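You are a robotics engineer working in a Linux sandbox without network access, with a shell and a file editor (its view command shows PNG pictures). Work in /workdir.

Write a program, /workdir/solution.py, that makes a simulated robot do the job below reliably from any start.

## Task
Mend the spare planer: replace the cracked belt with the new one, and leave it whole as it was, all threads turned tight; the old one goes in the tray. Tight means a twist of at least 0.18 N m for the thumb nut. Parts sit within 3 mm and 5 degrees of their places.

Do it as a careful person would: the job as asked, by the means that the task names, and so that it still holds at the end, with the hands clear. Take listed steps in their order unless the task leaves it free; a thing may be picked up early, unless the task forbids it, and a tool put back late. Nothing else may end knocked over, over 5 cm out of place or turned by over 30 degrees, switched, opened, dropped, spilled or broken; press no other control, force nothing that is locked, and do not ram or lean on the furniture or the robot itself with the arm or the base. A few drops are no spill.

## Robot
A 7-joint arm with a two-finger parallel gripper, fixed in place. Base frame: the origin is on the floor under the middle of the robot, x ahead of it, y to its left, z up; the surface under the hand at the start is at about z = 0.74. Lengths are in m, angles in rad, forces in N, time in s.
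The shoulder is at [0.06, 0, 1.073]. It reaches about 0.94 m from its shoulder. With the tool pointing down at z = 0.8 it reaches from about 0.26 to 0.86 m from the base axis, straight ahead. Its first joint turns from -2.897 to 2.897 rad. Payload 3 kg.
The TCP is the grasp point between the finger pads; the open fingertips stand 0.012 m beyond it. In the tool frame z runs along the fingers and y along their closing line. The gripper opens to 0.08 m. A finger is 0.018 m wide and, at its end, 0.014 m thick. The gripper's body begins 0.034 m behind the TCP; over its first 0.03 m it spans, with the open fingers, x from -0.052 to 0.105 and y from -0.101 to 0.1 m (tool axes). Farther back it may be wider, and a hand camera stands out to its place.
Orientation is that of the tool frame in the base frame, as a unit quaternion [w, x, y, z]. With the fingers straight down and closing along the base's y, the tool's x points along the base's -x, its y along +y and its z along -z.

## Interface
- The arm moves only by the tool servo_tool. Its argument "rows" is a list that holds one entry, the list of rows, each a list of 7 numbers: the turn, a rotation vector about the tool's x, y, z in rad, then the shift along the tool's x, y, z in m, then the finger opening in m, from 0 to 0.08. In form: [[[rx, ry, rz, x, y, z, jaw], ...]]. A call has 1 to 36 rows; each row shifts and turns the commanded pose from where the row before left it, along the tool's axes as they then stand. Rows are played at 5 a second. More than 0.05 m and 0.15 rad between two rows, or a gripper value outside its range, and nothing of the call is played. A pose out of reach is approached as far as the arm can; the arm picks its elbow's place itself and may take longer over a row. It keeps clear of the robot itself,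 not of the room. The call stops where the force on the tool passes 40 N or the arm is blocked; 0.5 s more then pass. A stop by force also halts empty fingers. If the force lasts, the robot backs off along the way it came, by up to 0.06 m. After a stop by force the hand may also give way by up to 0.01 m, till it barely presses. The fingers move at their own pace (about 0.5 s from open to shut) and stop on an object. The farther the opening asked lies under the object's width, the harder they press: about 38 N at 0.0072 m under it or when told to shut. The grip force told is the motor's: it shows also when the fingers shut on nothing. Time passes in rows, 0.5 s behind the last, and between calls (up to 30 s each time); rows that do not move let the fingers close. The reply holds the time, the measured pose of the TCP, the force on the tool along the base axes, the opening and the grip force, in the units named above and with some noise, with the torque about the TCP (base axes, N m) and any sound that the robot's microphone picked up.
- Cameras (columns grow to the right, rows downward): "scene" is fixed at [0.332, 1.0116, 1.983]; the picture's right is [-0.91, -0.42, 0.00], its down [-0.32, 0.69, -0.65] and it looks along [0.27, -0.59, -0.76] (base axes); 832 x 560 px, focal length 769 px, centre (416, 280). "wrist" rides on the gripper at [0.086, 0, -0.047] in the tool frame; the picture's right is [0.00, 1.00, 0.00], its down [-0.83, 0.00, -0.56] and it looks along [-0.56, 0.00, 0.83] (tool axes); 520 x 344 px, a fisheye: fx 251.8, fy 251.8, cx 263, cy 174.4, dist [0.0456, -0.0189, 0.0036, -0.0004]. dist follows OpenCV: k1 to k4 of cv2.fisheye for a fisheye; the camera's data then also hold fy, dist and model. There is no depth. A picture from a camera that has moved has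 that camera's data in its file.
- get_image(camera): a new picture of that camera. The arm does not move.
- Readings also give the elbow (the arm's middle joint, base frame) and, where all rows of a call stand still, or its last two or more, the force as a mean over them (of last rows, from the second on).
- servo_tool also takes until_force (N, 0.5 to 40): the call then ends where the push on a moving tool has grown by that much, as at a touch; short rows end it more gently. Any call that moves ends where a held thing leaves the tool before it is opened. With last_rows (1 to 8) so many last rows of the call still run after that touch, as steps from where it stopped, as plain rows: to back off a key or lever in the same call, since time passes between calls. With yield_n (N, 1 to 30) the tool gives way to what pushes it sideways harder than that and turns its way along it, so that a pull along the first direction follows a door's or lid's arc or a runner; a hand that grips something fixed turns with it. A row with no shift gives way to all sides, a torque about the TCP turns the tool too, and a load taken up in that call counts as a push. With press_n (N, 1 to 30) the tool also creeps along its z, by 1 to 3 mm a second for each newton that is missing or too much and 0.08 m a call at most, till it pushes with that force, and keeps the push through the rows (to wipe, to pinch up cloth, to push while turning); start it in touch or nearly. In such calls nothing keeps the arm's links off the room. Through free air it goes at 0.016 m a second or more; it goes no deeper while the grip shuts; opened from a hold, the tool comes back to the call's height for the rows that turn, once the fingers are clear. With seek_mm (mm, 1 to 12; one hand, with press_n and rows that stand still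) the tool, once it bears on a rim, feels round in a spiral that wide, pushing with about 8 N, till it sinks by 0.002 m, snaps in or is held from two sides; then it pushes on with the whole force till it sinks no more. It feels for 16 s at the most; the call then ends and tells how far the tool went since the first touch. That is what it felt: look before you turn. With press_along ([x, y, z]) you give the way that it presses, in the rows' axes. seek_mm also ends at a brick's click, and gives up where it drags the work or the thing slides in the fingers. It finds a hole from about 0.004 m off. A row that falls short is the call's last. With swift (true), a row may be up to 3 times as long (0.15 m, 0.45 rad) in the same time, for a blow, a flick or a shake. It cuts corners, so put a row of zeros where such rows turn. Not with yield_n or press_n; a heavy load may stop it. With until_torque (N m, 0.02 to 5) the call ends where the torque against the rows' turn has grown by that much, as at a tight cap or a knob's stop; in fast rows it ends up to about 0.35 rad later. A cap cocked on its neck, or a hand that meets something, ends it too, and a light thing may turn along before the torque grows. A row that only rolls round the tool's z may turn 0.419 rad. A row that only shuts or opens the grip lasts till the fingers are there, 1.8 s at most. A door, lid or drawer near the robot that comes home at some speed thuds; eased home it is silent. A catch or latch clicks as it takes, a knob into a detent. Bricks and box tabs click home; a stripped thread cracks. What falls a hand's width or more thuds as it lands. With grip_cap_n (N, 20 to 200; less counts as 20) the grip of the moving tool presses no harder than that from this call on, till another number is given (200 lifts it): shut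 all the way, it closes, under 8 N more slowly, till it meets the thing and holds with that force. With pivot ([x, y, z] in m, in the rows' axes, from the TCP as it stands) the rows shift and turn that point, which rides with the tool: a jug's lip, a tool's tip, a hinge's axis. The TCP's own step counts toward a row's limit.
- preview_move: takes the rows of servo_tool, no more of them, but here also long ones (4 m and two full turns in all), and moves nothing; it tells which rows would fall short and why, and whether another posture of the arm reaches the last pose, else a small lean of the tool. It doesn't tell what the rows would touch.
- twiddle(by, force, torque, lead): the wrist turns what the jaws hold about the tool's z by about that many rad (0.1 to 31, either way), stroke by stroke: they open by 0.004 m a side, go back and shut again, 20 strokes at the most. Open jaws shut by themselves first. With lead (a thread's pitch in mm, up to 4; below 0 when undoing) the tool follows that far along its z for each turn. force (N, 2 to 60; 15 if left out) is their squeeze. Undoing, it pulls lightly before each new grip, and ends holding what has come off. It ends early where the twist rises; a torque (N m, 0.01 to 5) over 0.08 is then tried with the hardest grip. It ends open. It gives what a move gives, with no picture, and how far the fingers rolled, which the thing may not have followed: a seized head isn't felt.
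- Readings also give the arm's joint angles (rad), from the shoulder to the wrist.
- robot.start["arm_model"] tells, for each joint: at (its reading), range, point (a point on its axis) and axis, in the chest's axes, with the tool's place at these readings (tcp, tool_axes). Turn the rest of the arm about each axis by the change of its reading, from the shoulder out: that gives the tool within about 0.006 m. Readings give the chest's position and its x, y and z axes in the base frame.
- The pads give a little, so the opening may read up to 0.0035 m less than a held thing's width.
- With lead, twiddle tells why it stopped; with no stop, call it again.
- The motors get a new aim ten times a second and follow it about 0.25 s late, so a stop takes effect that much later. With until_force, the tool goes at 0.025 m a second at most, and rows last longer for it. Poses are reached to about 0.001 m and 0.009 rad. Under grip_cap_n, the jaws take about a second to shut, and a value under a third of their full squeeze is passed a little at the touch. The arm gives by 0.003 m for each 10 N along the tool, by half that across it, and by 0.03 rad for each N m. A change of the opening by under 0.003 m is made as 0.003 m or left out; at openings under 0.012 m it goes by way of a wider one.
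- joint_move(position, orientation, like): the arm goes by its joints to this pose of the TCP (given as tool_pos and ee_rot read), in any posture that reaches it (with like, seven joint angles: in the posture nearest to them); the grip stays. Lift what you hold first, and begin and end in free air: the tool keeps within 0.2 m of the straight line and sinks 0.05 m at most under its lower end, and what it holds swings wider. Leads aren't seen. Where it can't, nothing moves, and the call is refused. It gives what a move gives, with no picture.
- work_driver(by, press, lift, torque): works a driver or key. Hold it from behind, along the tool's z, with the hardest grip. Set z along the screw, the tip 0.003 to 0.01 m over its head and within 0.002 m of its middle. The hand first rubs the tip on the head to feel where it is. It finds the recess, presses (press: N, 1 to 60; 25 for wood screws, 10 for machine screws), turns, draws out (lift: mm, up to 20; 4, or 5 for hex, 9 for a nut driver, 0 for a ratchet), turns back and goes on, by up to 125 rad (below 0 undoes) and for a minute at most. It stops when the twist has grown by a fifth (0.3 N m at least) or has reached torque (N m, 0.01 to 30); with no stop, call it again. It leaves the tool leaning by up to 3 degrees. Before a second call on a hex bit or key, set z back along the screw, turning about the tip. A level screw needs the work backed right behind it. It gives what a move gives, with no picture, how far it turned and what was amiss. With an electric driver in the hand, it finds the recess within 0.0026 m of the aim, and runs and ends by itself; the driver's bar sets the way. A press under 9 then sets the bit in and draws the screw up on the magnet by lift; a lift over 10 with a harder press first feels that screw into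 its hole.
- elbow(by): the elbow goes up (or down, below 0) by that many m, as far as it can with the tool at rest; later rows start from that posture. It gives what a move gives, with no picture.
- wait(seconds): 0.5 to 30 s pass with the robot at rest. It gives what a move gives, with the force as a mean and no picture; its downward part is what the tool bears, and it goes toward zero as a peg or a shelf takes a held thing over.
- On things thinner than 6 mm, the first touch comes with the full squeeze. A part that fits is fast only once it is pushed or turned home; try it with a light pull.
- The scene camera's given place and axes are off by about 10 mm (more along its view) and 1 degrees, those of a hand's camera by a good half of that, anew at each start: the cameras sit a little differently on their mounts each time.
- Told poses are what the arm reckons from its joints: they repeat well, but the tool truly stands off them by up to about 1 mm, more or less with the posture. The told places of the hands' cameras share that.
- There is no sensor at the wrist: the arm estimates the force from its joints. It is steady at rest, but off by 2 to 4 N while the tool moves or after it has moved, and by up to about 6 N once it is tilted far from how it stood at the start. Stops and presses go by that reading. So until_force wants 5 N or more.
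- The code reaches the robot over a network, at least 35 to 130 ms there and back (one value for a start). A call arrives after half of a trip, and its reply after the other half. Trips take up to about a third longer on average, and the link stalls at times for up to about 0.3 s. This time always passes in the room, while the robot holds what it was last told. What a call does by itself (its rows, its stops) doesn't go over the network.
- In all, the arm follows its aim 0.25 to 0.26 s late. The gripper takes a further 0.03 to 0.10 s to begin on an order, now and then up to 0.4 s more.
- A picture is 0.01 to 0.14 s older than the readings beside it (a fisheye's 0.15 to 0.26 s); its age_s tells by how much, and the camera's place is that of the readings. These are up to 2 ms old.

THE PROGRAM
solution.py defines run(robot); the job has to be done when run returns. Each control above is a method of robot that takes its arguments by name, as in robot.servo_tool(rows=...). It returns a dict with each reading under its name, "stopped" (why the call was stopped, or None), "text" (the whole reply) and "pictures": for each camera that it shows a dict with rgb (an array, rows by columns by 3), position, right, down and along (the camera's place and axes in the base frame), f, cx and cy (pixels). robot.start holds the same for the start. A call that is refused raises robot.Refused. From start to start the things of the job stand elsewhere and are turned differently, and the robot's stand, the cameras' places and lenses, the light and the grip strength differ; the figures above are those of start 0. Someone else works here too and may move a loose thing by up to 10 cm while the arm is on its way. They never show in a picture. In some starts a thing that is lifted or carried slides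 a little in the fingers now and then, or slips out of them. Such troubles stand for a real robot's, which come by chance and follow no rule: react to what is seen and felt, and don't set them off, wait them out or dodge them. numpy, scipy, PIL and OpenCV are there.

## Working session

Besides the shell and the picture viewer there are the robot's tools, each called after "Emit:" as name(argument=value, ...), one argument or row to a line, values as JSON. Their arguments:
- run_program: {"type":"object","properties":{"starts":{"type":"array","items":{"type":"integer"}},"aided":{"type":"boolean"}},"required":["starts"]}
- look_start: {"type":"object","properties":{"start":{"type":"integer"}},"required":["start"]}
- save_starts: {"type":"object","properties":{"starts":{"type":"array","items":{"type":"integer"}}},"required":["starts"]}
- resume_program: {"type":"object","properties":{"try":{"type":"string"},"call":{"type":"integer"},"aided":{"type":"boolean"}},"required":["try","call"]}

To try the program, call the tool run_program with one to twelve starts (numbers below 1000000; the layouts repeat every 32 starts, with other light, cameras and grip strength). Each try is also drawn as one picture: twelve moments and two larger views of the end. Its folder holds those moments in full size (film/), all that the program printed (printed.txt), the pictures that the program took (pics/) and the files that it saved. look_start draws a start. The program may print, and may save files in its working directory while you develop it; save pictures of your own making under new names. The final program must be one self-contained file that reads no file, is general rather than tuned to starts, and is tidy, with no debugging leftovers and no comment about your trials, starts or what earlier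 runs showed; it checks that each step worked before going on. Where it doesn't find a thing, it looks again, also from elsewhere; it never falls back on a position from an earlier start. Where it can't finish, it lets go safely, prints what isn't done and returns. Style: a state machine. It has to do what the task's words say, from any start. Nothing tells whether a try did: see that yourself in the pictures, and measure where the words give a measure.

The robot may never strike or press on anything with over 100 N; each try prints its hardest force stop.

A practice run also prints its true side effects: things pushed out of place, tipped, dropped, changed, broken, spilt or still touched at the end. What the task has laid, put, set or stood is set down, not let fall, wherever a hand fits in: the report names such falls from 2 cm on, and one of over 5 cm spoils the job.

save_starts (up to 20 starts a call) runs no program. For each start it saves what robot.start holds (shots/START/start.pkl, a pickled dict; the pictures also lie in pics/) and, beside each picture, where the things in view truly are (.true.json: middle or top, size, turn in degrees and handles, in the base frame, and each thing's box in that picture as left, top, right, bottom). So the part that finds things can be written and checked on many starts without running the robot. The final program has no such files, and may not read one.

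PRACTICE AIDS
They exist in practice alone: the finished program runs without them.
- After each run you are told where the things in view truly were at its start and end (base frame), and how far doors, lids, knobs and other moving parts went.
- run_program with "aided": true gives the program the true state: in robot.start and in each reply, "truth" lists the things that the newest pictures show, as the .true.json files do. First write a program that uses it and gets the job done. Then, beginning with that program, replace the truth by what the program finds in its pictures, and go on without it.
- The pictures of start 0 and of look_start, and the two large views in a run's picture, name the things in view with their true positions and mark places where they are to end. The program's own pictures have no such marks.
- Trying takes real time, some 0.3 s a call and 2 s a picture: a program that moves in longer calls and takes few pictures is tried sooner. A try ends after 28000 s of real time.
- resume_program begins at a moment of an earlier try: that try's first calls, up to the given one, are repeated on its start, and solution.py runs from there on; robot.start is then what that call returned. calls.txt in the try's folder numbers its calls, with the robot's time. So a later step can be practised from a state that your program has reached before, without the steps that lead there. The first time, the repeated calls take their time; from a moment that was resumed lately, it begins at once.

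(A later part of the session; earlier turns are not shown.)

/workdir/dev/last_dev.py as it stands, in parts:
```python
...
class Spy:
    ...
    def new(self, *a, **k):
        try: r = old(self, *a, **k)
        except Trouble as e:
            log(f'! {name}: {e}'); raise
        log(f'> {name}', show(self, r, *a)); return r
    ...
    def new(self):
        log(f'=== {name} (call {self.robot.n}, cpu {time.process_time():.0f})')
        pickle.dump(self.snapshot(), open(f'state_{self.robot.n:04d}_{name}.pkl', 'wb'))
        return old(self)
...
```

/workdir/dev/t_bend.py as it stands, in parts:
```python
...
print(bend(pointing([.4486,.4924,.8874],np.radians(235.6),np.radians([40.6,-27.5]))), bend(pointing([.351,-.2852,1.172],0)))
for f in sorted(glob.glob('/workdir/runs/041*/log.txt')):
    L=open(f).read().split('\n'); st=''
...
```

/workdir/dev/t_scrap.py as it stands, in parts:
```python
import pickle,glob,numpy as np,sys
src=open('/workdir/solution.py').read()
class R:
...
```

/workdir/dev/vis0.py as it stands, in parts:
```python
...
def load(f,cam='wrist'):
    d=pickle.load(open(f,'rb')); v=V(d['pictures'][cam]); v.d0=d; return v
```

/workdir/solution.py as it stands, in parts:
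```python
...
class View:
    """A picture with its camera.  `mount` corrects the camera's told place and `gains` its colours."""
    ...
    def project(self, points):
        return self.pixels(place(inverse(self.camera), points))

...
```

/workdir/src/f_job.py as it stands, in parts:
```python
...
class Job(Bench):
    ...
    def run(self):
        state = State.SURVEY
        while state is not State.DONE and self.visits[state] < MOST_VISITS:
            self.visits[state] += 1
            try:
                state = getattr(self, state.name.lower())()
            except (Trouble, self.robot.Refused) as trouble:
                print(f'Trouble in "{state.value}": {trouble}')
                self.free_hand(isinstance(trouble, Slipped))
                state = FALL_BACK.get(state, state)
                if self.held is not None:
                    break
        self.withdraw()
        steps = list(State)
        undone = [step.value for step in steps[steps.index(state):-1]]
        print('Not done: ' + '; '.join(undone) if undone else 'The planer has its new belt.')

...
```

View /workdir/runs/058_start90/film.png

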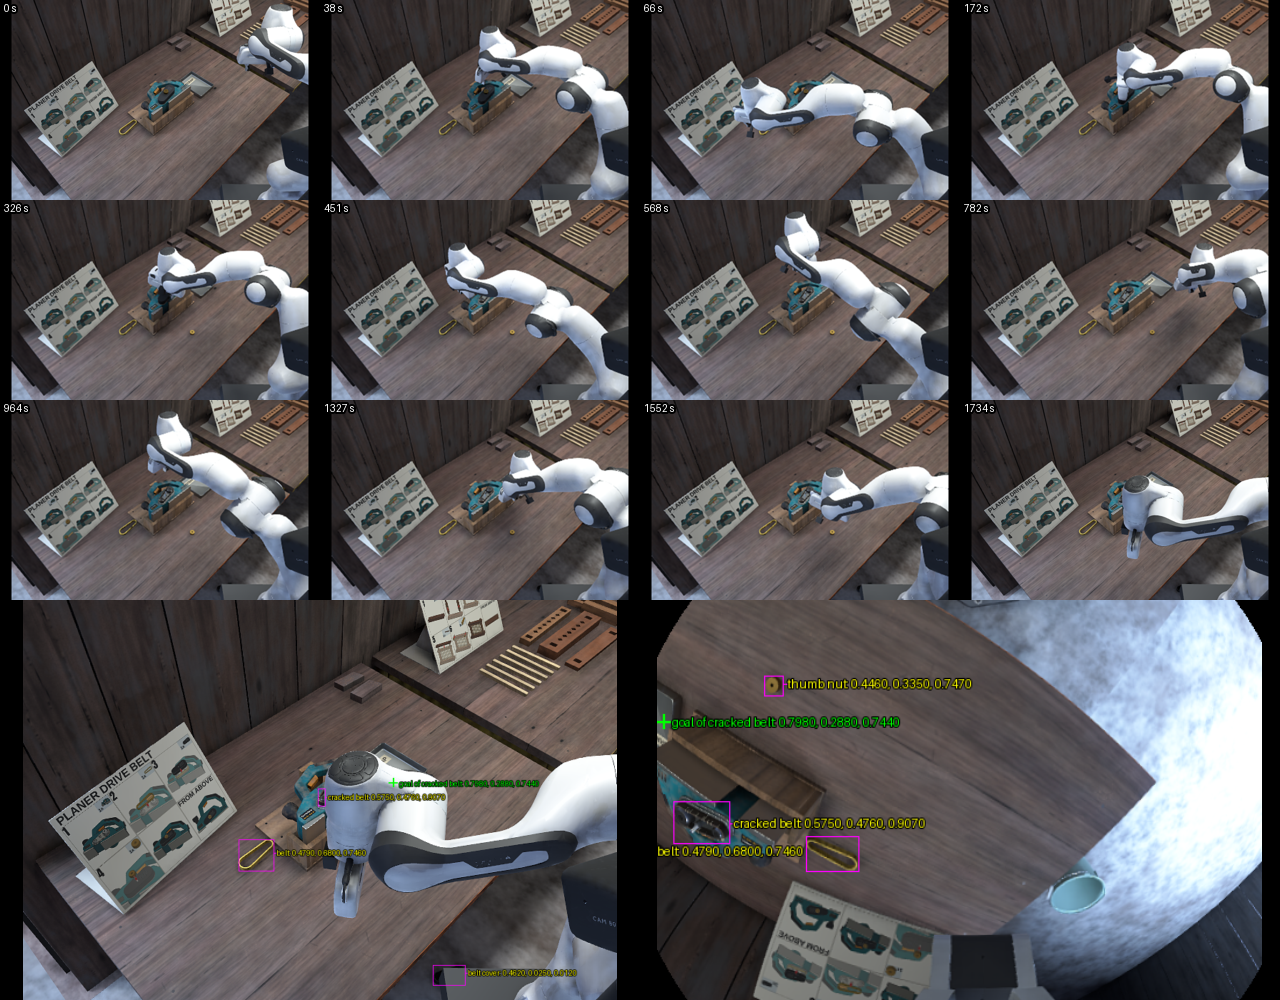

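View /workdir/runs/058_start92/film.png

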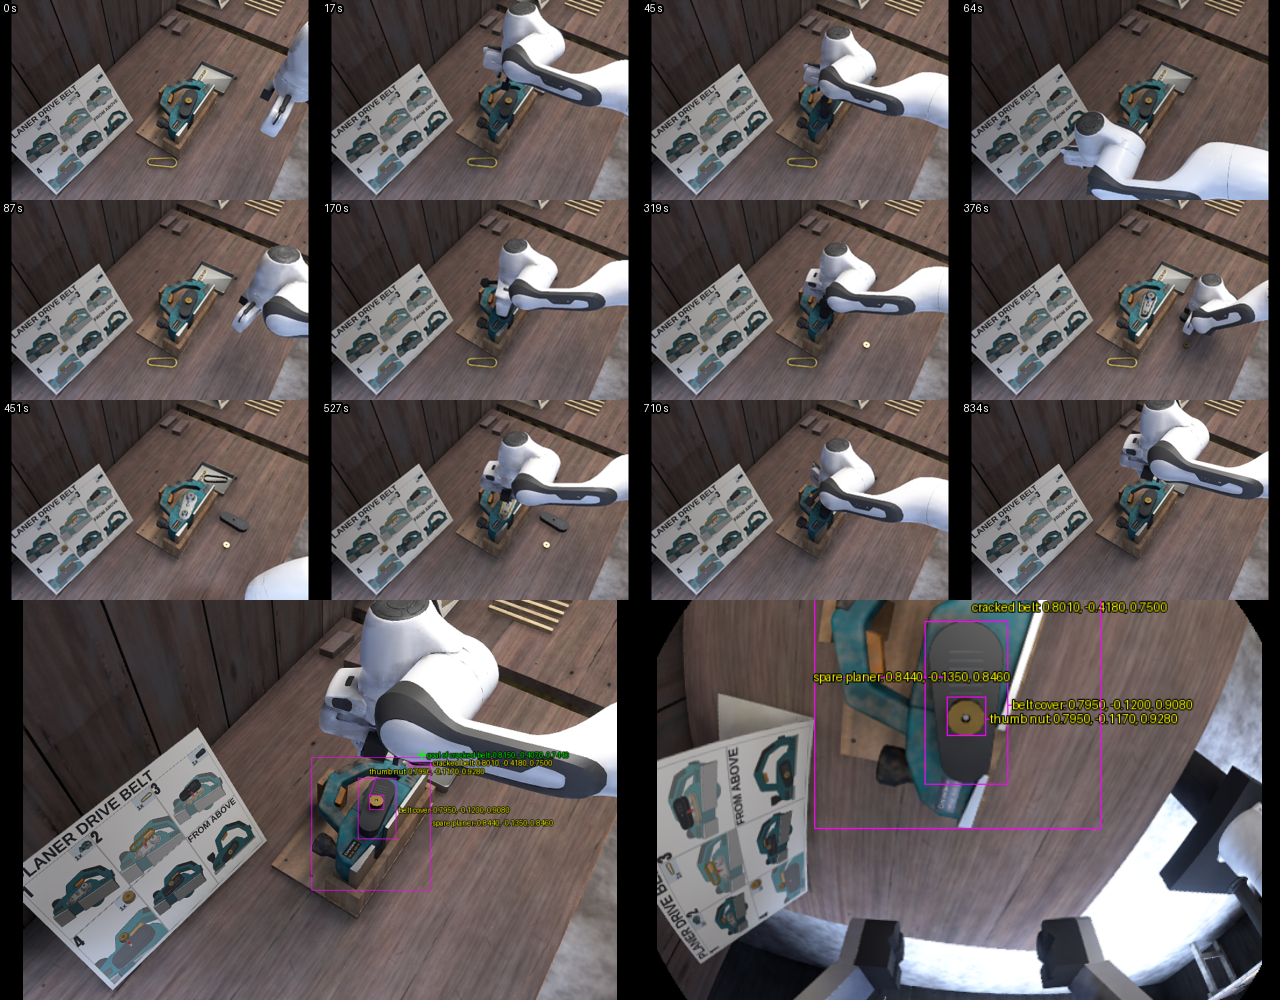

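```bash
cd /workdir && for r in 020 022 030 032 033 036 040 042 058; do echo "run $r: $(ls -d runs/${r}_* | wc -l) starts"; grep -h "slipped\|moved in" runs/${r}_*/printed.txt | sed -E 's/Trouble in //' | cut -c1-90 | sort | uniq -c; done; echo; for d in runs/032_* runs/033_* runs/036_*; do grep -H -B2 "left the tool" $d/log.txt | cut -c1-230; done | sed -E 's#runs/##; s#/log.txt##' | head -70
```

```text
run 020: 6 starts
      1 "lay the thumb nut aside": the part has slipped out of the fingers
      1 "put the belt cover back": the belt cover has moved in the fingers
      1 "put the new belt on the pulleys": the part has slipped out of the fingers
      1 "put the thumb nut on its stud": the thumb nut has moved in the fingers
      1 "take the new belt": the part has slipped out of the fingers
      1 "take the thumb nut": the part has slipped out of the fingers
run 022: 12 starts
      1 "put the belt cover back": the part has slipped out of the fingers
      1 "put the thumb nut on its stud": the thumb nut has moved in the fingers
      1 "take off the thumb nut": the part has slipped out of the fingers
      1 "take the belt cover": the part has slipped out of the fingers
      1 "take the thumb nut": the part has slipped out of the fingers
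run 030: 3 starts
      1 "lay the belt cover aside": the part has slipped out of the fingers
run 032: 12 starts
      1 "lay the belt cover aside": the part has slipped out of the fingers
      2 "put the belt cover back": the belt cover has moved in the fingers
      1 "put the new belt on the pulleys": the new belt has moved in the fingers
      1 "put the new belt on the pulleys": the part has slipped out of the fingers
      1 "put the thumb nut on its stud": the part has slipped out of the fingers
      1 "take the belt cover": the part has slipped out of the fingers
run 033: 12 starts
      3 "lay the thumb nut aside": the part has slipped out of the fingers
      2 "put the belt cover back": the part has slipped out of the fingers
      4 "put the new belt on the pulleys": the new belt has moved in the fingers
      3 "put the new belt on the pulleys": the part has slipped out of the fingers
run 036: 12 starts
      2 "lay the belt cover aside": the part has slipped out of the fingers
      1 "lay the thumb nut aside": the part has slipped out of the fingers
      2 "put the new belt on the pulleys": the new belt has moved in the fingers
      2 "put the thumb nut on its stud": the part has slipped out of the fingers
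      1 "take off the belt cover": the part has slipped out of the fingers
      1 "take the new belt": the part has slipped out of the fingers
run 040: 2 starts
      1 "put the new belt on the pulleys": the new belt has moved in the fingers
      2 "put the thumb nut on its stud": the part has slipped out of the fingers
      1 "take the new belt": the part has slipped out of the fingers
run 042: 12 starts
      2 "lay the belt cover aside": the part has slipped out of the fingers
      2 "put the new belt on the pulleys": the part has slipped out of the fingers
      2 "put the thumb nut on its stud": the part has slipped out of the fingers
run 058: 12 starts
      4 "lay the belt cover aside": the part has slipped out of the fingers
      1 "lay the thumb nut aside": the part has slipped out of the fingers
      1 "put the belt cover back": the belt cover has moved in the fingers
      1 "put the belt cover back": the part has slipped out of the fingers

032_start38-  #235 servo 1 {'grip_cap_n': 20} t=503.6 p=[0.6257, -0.1493, 0.7588] F=[0.9, 0.1, 0.9] w=0.0481 q3=-0.14
032_start38-  #236 servo 1 {'grip_cap_n': 22} t=504.3 p=[0.6257, -0.1494, 0.7588] F=[1.0, 0.2, 0.8] w=0.0481 q3=-0.14
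032_start38:  #237 servo 6  t=506.2 p=[0.626, -0.1495, 0.779] F=[-0.4, -0.9, 0.3] w=0.0361 q3=-0.15 stopped in row 6: the held thing left the tool; the commanded pose is now the measured one
--
032_start38-  #295 servo 2  t=592.7 p=[0.6038, -0.029, 0.7899] F=[0.9, 0.7, 1.2] w=0.0248 q3=0.22
032_start38-=== start_nut (call 295, cpu 26)
032_start38:  #296 servo 16  t=594.1 p=[0.625, -0.0278, 0.8904] F=[0.8, -0.3, 0.5] w=0.0 q3=0.27 stopped in row 4: the held thing left the tool; the commanded pose is now the measured one
032_start39-=== park_cover (call 96, cpu 12)
032_start39-> choose ('[574.7 -147.0 759.0 yaw 0.1 lean [ 0. -0.]]', 0.46, '')
032_start39:  #98 servo 19  t=313.9 p=[0.5744, -0.1465, 0.7981] F=[0.8, 0.9, 1.5] w=0.0316 q3=0.05 stopped in row 19: the held thing left the tool; the commanded pose is now the measured one
--
032_start39-  #158 servo 2  t=401.9 p=[0.6931, 0.3124, 0.7899] F=[0.7, 0.8, -0.2] w=0.0022 q3=0.34
032_start39-=== fit_new_belt (call 158, cpu 19)
032_start39:  #159 servo 31  t=405.7 p=[0.5842, 0.1143, 0.8762] F=[0.6, 2.2, -0.1] w=0.0 q3=0.21 heard: thud stopped in row 17: the held thing left the tool; the commanded pose is now the measured one
033_start52-  #180 servo 2  t=430.2 p=[0.5926, 0.3044, 0.7894] F=[0.2, -0.6, 0.0] w=0.002 q3=-0.13
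033_start52-=== fit_new_belt (call 180, cpu 18)
033_start52:  #181 servo 23  t=433.8 p=[0.6897, 0.0852, 0.9405] F=[0.5, -0.5, -0.3] w=0.0 q3=-0.45 stopped in row 15: the held thing left the tool; the commanded pose is now the measured one
033_start54-=== park_nut (call 71, cpu 10)
033_start54-> choose ('[602.3 21.0 755.0 yaw 120.4 lean [ 0. -0.]]', 0.468, '')
033_start54:  #73 servo 15  t=284.9 p=[0.6827, 0.0261, 0.9127] F=[0.9, 0.0, -0.1] w=0.0 q3=0.48 heard: thud stopped in row 9: the held thing left the tool; the commanded pose is now the measured one
--
033_start54-  #245 servo 2  t=548.3 p=[0.6253, -0.0988, 0.7937] F=[-1.1, 1.8, -2.5] w=0.0486 q3=-0.08
033_start54-=== fit_cover (call 245, cpu 24)
033_start54:  #246 servo 19  t=549.3 p=[0.6254, -0.0988, 0.8015] F=[-0.5, 0.8, -1.3] w=0.0231 q3=-0.09 stopped in row 1: the held thing left the tool; the commanded pose is now the measured one
033_start55-  #77 servo 1  t=293.2 p=[0.5526, -0.0284, 0.7981] F=[-0.7, -2.9, -1.6] w=0.0233 q3=0.35
033_start55-  #78 servo 2  t=294.2 p=[0.5525, -0.0279, 0.7783] F=[0.3, -2.4, -0.9] w=0.0235 q3=0.31
033_start55:  #79 servo 6 {'until_force': 6} t=294.8 p=[0.5527, -0.0283, 0.7772] F=[0.2, -1.9, -1.0] w=0.0 q3=0.31 stopped in row 1: the held thing left the tool; the commanded pose is now the measured one
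--
033_start55-  #202 servo 2  t=469.9 p=[0.5782, 0.3145, 0.7889] F=[-0.5, -2.1, -1.6] w=0.002 q3=-0.04
033_start55-=== fit_new_belt (call 202, cpu 21)
033_start55:  #203 servo 25  t=472.9 p=[0.5834, 0.085, 0.8754] F=[-0.6, -2.3, -0.2] w=0.0 q3=0.14 heard: thud stopped in row 12: the held thing left the tool; the commanded pose is now the measured one
033_start56-=== park_nut (call 71, cpu 10)
033_start56-> choose ('[446.3 336.8 755.0 yaw 165.2 lean [ 0. -0.]]', 0.439, '')
033_start56:  #73 servo 15  t=281.9 p=[0.4816, 0.3757, 0.9019] F=[0.2, 0.8, 0.6] w=0.0 q3=0.73 heard: thud stopped in row 11: the held thing left the tool; the commanded pose is now the measured one
--
033_start56-  #158 servo 2  t=397.9 p=[0.3681, 0.6615, 0.7893] F=[0.1, 0.0, -0.9] w=0.0019 q3=0.46
033_start56-=== fit_new_belt (call 158, cpu 16)
033_start56:  #159 servo 32  t=401.8 p=[0.3857, 0.4417, 0.8761] F=[-0.1, 0.8, -0.1] w=0.0 q3=0.38 stopped in row 17: the held thing left the tool; the commanded pose is now the measured one
--
033_start56-  #306 servo 2  t=590.7 p=[0.5461, 0.2684, 0.7934] F=[-0.4, 0.8, -0.7] w=0.0479 q3=0.14
033_start56-=== fit_cover (call 306, cpu 25)
033_start56:  #307 servo 19  t=592.9 p=[0.5555, 0.3375, 0.9353] F=[-0.4, 0.7, -1.5] w=0.0281 q3=0.31 heard: thud stopped in row 8: the held thing left the tool; the commanded pose is now the measured one
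036_start61-=== park_cover (call 96, cpu 11)
036_start61-> choose ('[626.0 -99.1 759.0 yaw 0.1 lean [ 0. -0.]]', 0.498, '')
036_start61:  #98 servo 19  t=317.6 p=[0.6268, -0.0998, 0.7989] F=[1.2, -1.3, 1.1] w=0.0246 q3=0.00 q7=-0.17 heard: thud stopped in row 19: the held thing left the tool; the commanded pose is now the measured one
036_start62-=== park_cover (call 96, cpu 11)
036_start62-> choose ('[574.7 -249.0 759.0 yaw 0.3 lean [ 0. -0.]]', 0.495, '')
036_start62:  #98 servo 19  t=316.4 p=[0.6546, -0.1879, 0.9625] F=[0.3, 0.8, 1.8] w=0.0271 q3=0.15 q7=-1.15 heard: thud stopped in row 10: the held thing left the tool; the commanded pose is now the measured one
036_start65-=== park_nut (call 71, cpu 11)
036_start65-> choose ('[552.5 21.3 755.0 yaw 120.2 lean [ 0. -0.]]', 0.42, '')
036_start65:  #73 servo 15  t=281.4 p=[0.5652, 0.0227, 0.8489] F=[-3.0, 0.8, 2.4] w=0.0 q3=0.40 q7=-1.99 heard: thud stopped in row 14: the held thing left the tool; the commanded pose is now the measured one
--
036_start65-  #99 servo 1 {'grip_cap_n': 20} t=319.2 p=[0.7432, 0.0291, 0.9152] F=[-1.7, -0.5, 1.7] w=0.048 q3=0.80 q7=-1.43
036_start65-  #100 servo 1 {'grip_cap_n': 22} t=320.0 p=[0.7431, 0.0291, 0.9152] F=[0.9, 0.7, 1.7] w=0.048 q3=0.80 q7=-1.43
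036_start65:  #101 servo 6  t=322.1 p=[0.7427, 0.0286, 0.935] F=[-3.7, -0.7, 1.7] w=0.0324 q3=0.82 q7=-1.44 stopped in row 6: the held thing left the tool; the commanded pose is now the measured one
--
036_start65-  #304 servo 2  t=644.0 p=[0.583, 0.0215, 0.7897] F=[-2.8, 0.2, -0.1] w=0.0246 q3=0.26 q7=0.02
036_start65-=== start_nut (call 304, cpu 33)
036_start65:  #305 servo 14  t=645.1 p=[0.6061, 0.0232, 0.867] F=[-1.9, 1.0, 0.9] w=0.0 q3=0.33 q7=-0.02 stopped in row 3: the held thing left the tool; the commanded pose is now the measured one
036_start66-  #285 servo 2  t=608.9 p=[0.3929, 0.4252, 0.7895] F=[1.8, -0.2, -0.6] w=0.0248 q3=0.39 q7=0.43
036_start66-=== start_nut (call 285, cpu 26)
036_start66:  #286 servo 14  t=611.5 p=[0.4642, 0.507, 0.9634] F=[0.9, 0.4, 0.6] w=0.0 q3=0.51 q7=0.27 heard: thud stopped in row 10: the held thing left the tool; the commanded pose is now the measured one
036_start68-  #181 servo 1 {'grip_cap_n': 20} t=434.0 p=[0.3341, 0.5635, 0.7544] F=[0.2, -0.7, 0.5] w=0.0022 q3=-0.06 q7=0.85
036_start68-  #182 servo 1 {'grip_cap_n': 200} t=435.3 p=[0.3341, 0.5635, 0.7544] F=[0.2, -0.7, 0.5] w=0.0019 q3=-0.06 q7=0.85
036_start68:  #183 servo 6  t=437.1 p=[0.334, 0.5632, 0.7741] F=[0.1, -1.5, -0.2] w=0.0 q3=-0.07 q7=0.85 stopped in row 6: the held thing left the tool; the commanded pose is now the measured one
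```

```bash
cd /workdir && python3 - <<'E'
from PIL import Image
import glob
fs=['runs/058_start90/pics/101_wrist.png','runs/058_start90/pics/105_wrist.png','runs/058_start90/pics/109_wrist.png','runs/058_start90/film/04_326s.png']
ims=[Image.open(f).convert('RGB').resize((640,424)) for f in fs]
o=Image.new('RGB',(1280,848))
for k,i in enumerate(ims): o.paste(i,((k%2)*640,(k//2)*424))
o.save('v/s90.png')
E
```

```text
(no output)
```

View /workdir/v/s90.png

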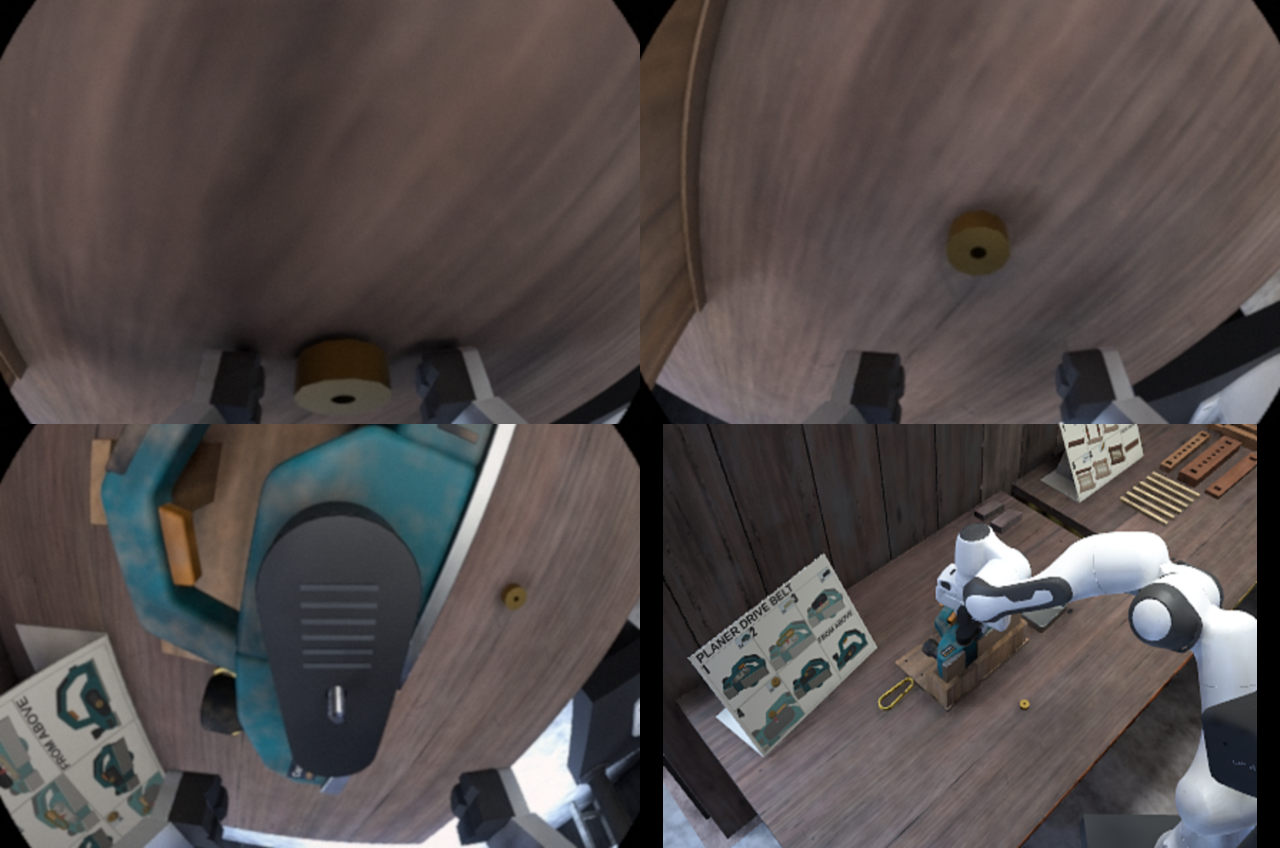

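```bash
cd /workdir && cmp solution.py dev/final_058.py && cmp solution.py runs/058_start94/solution.py && echo same && python3 - <<'E'
import glob,json,numpy as np,cv2,importlib.util
spec=importlib.util.spec_from_file_location('s','/workdir/solution.py'); S=importlib.util.module_from_spec(spec); spec.loader.exec_module(S)
stud={83:(.742,.132),84:(.792,.033),85:(.743,-.018),86:(.793,.033),87:(.743,-.018),88:(.573,.478),89:(.692,-.067),91:(.503,.548),92:(.795,-.117),93:(.792,.032),94:(.744,-.117)}
tiles=[]
for s,xy in stud.items():
    near=[]
    for f in sorted(glob.glob(f'runs/058_start{s}/pics/*_wrist.png'))[1:]:
        d=json.load(open(f[:-4]+'.json')); im=cv2.imread(f); d['rgb']=im[...,::-1]
        v=S.View(d); p=np.r_[xy,.907]
        if np.linalg.norm(v.eye-p)>.2: continue
        u,w=v.project(p[None])[0].round().astype(int)
        if not(100<u<420 and 60<w<300): continue
        pad=cv2.copyMakeBorder(im,150,150,150,150,cv2.BORDER_CONSTANT); c=pad[w:w+300,u:u+300]
        h=cv2.cvtColor(c,cv2.COLOR_BGR2HSV); y=(h[...,0]>17)&(h[...,0]<40)&(h[...,1]>110)&(h[...,2]>60)
        n,_,st,_=cv2.connectedComponentsWithStats(y.astype(np.uint8))
        if n>1 and max(st[1:,2].max(),st[1:,3].max())>110: near.append((f,c))
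    f,c=near[-1] if near else ('none',np.zeros((300,300,3),np.uint8)); c=c.copy()
    cv2.putText(c,f'{s} {f[-13:-10]}',(5,20),0,.6,(255,255,255),2); tiles.append(c)
tiles.append(np.zeros((300,300,3),np.uint8))
cv2.imwrite('v/belts_058.png',np.vstack([np.hstack(tiles[k:k+4]) for k in (0,4,8)]))
E
```

```text
same
```

View /workdir/v/belts_058.png

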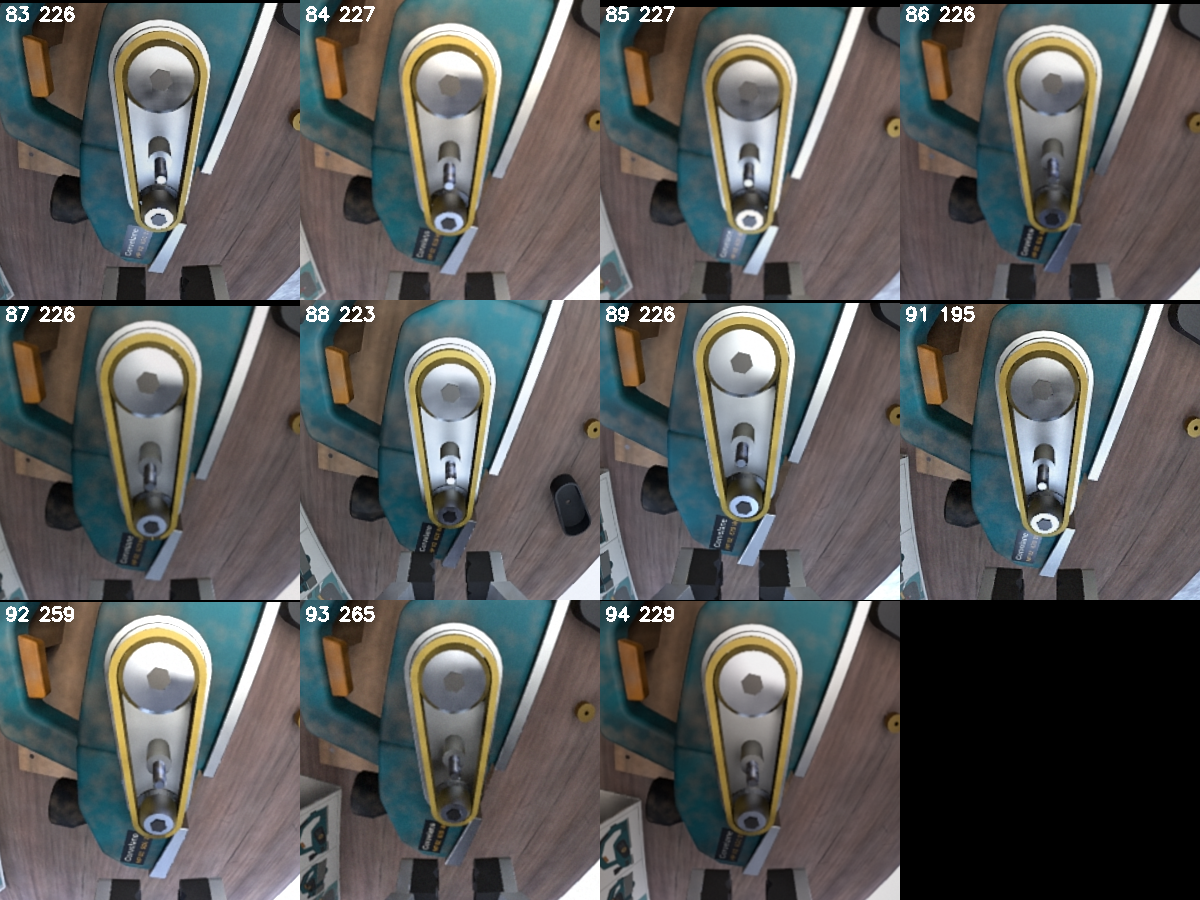

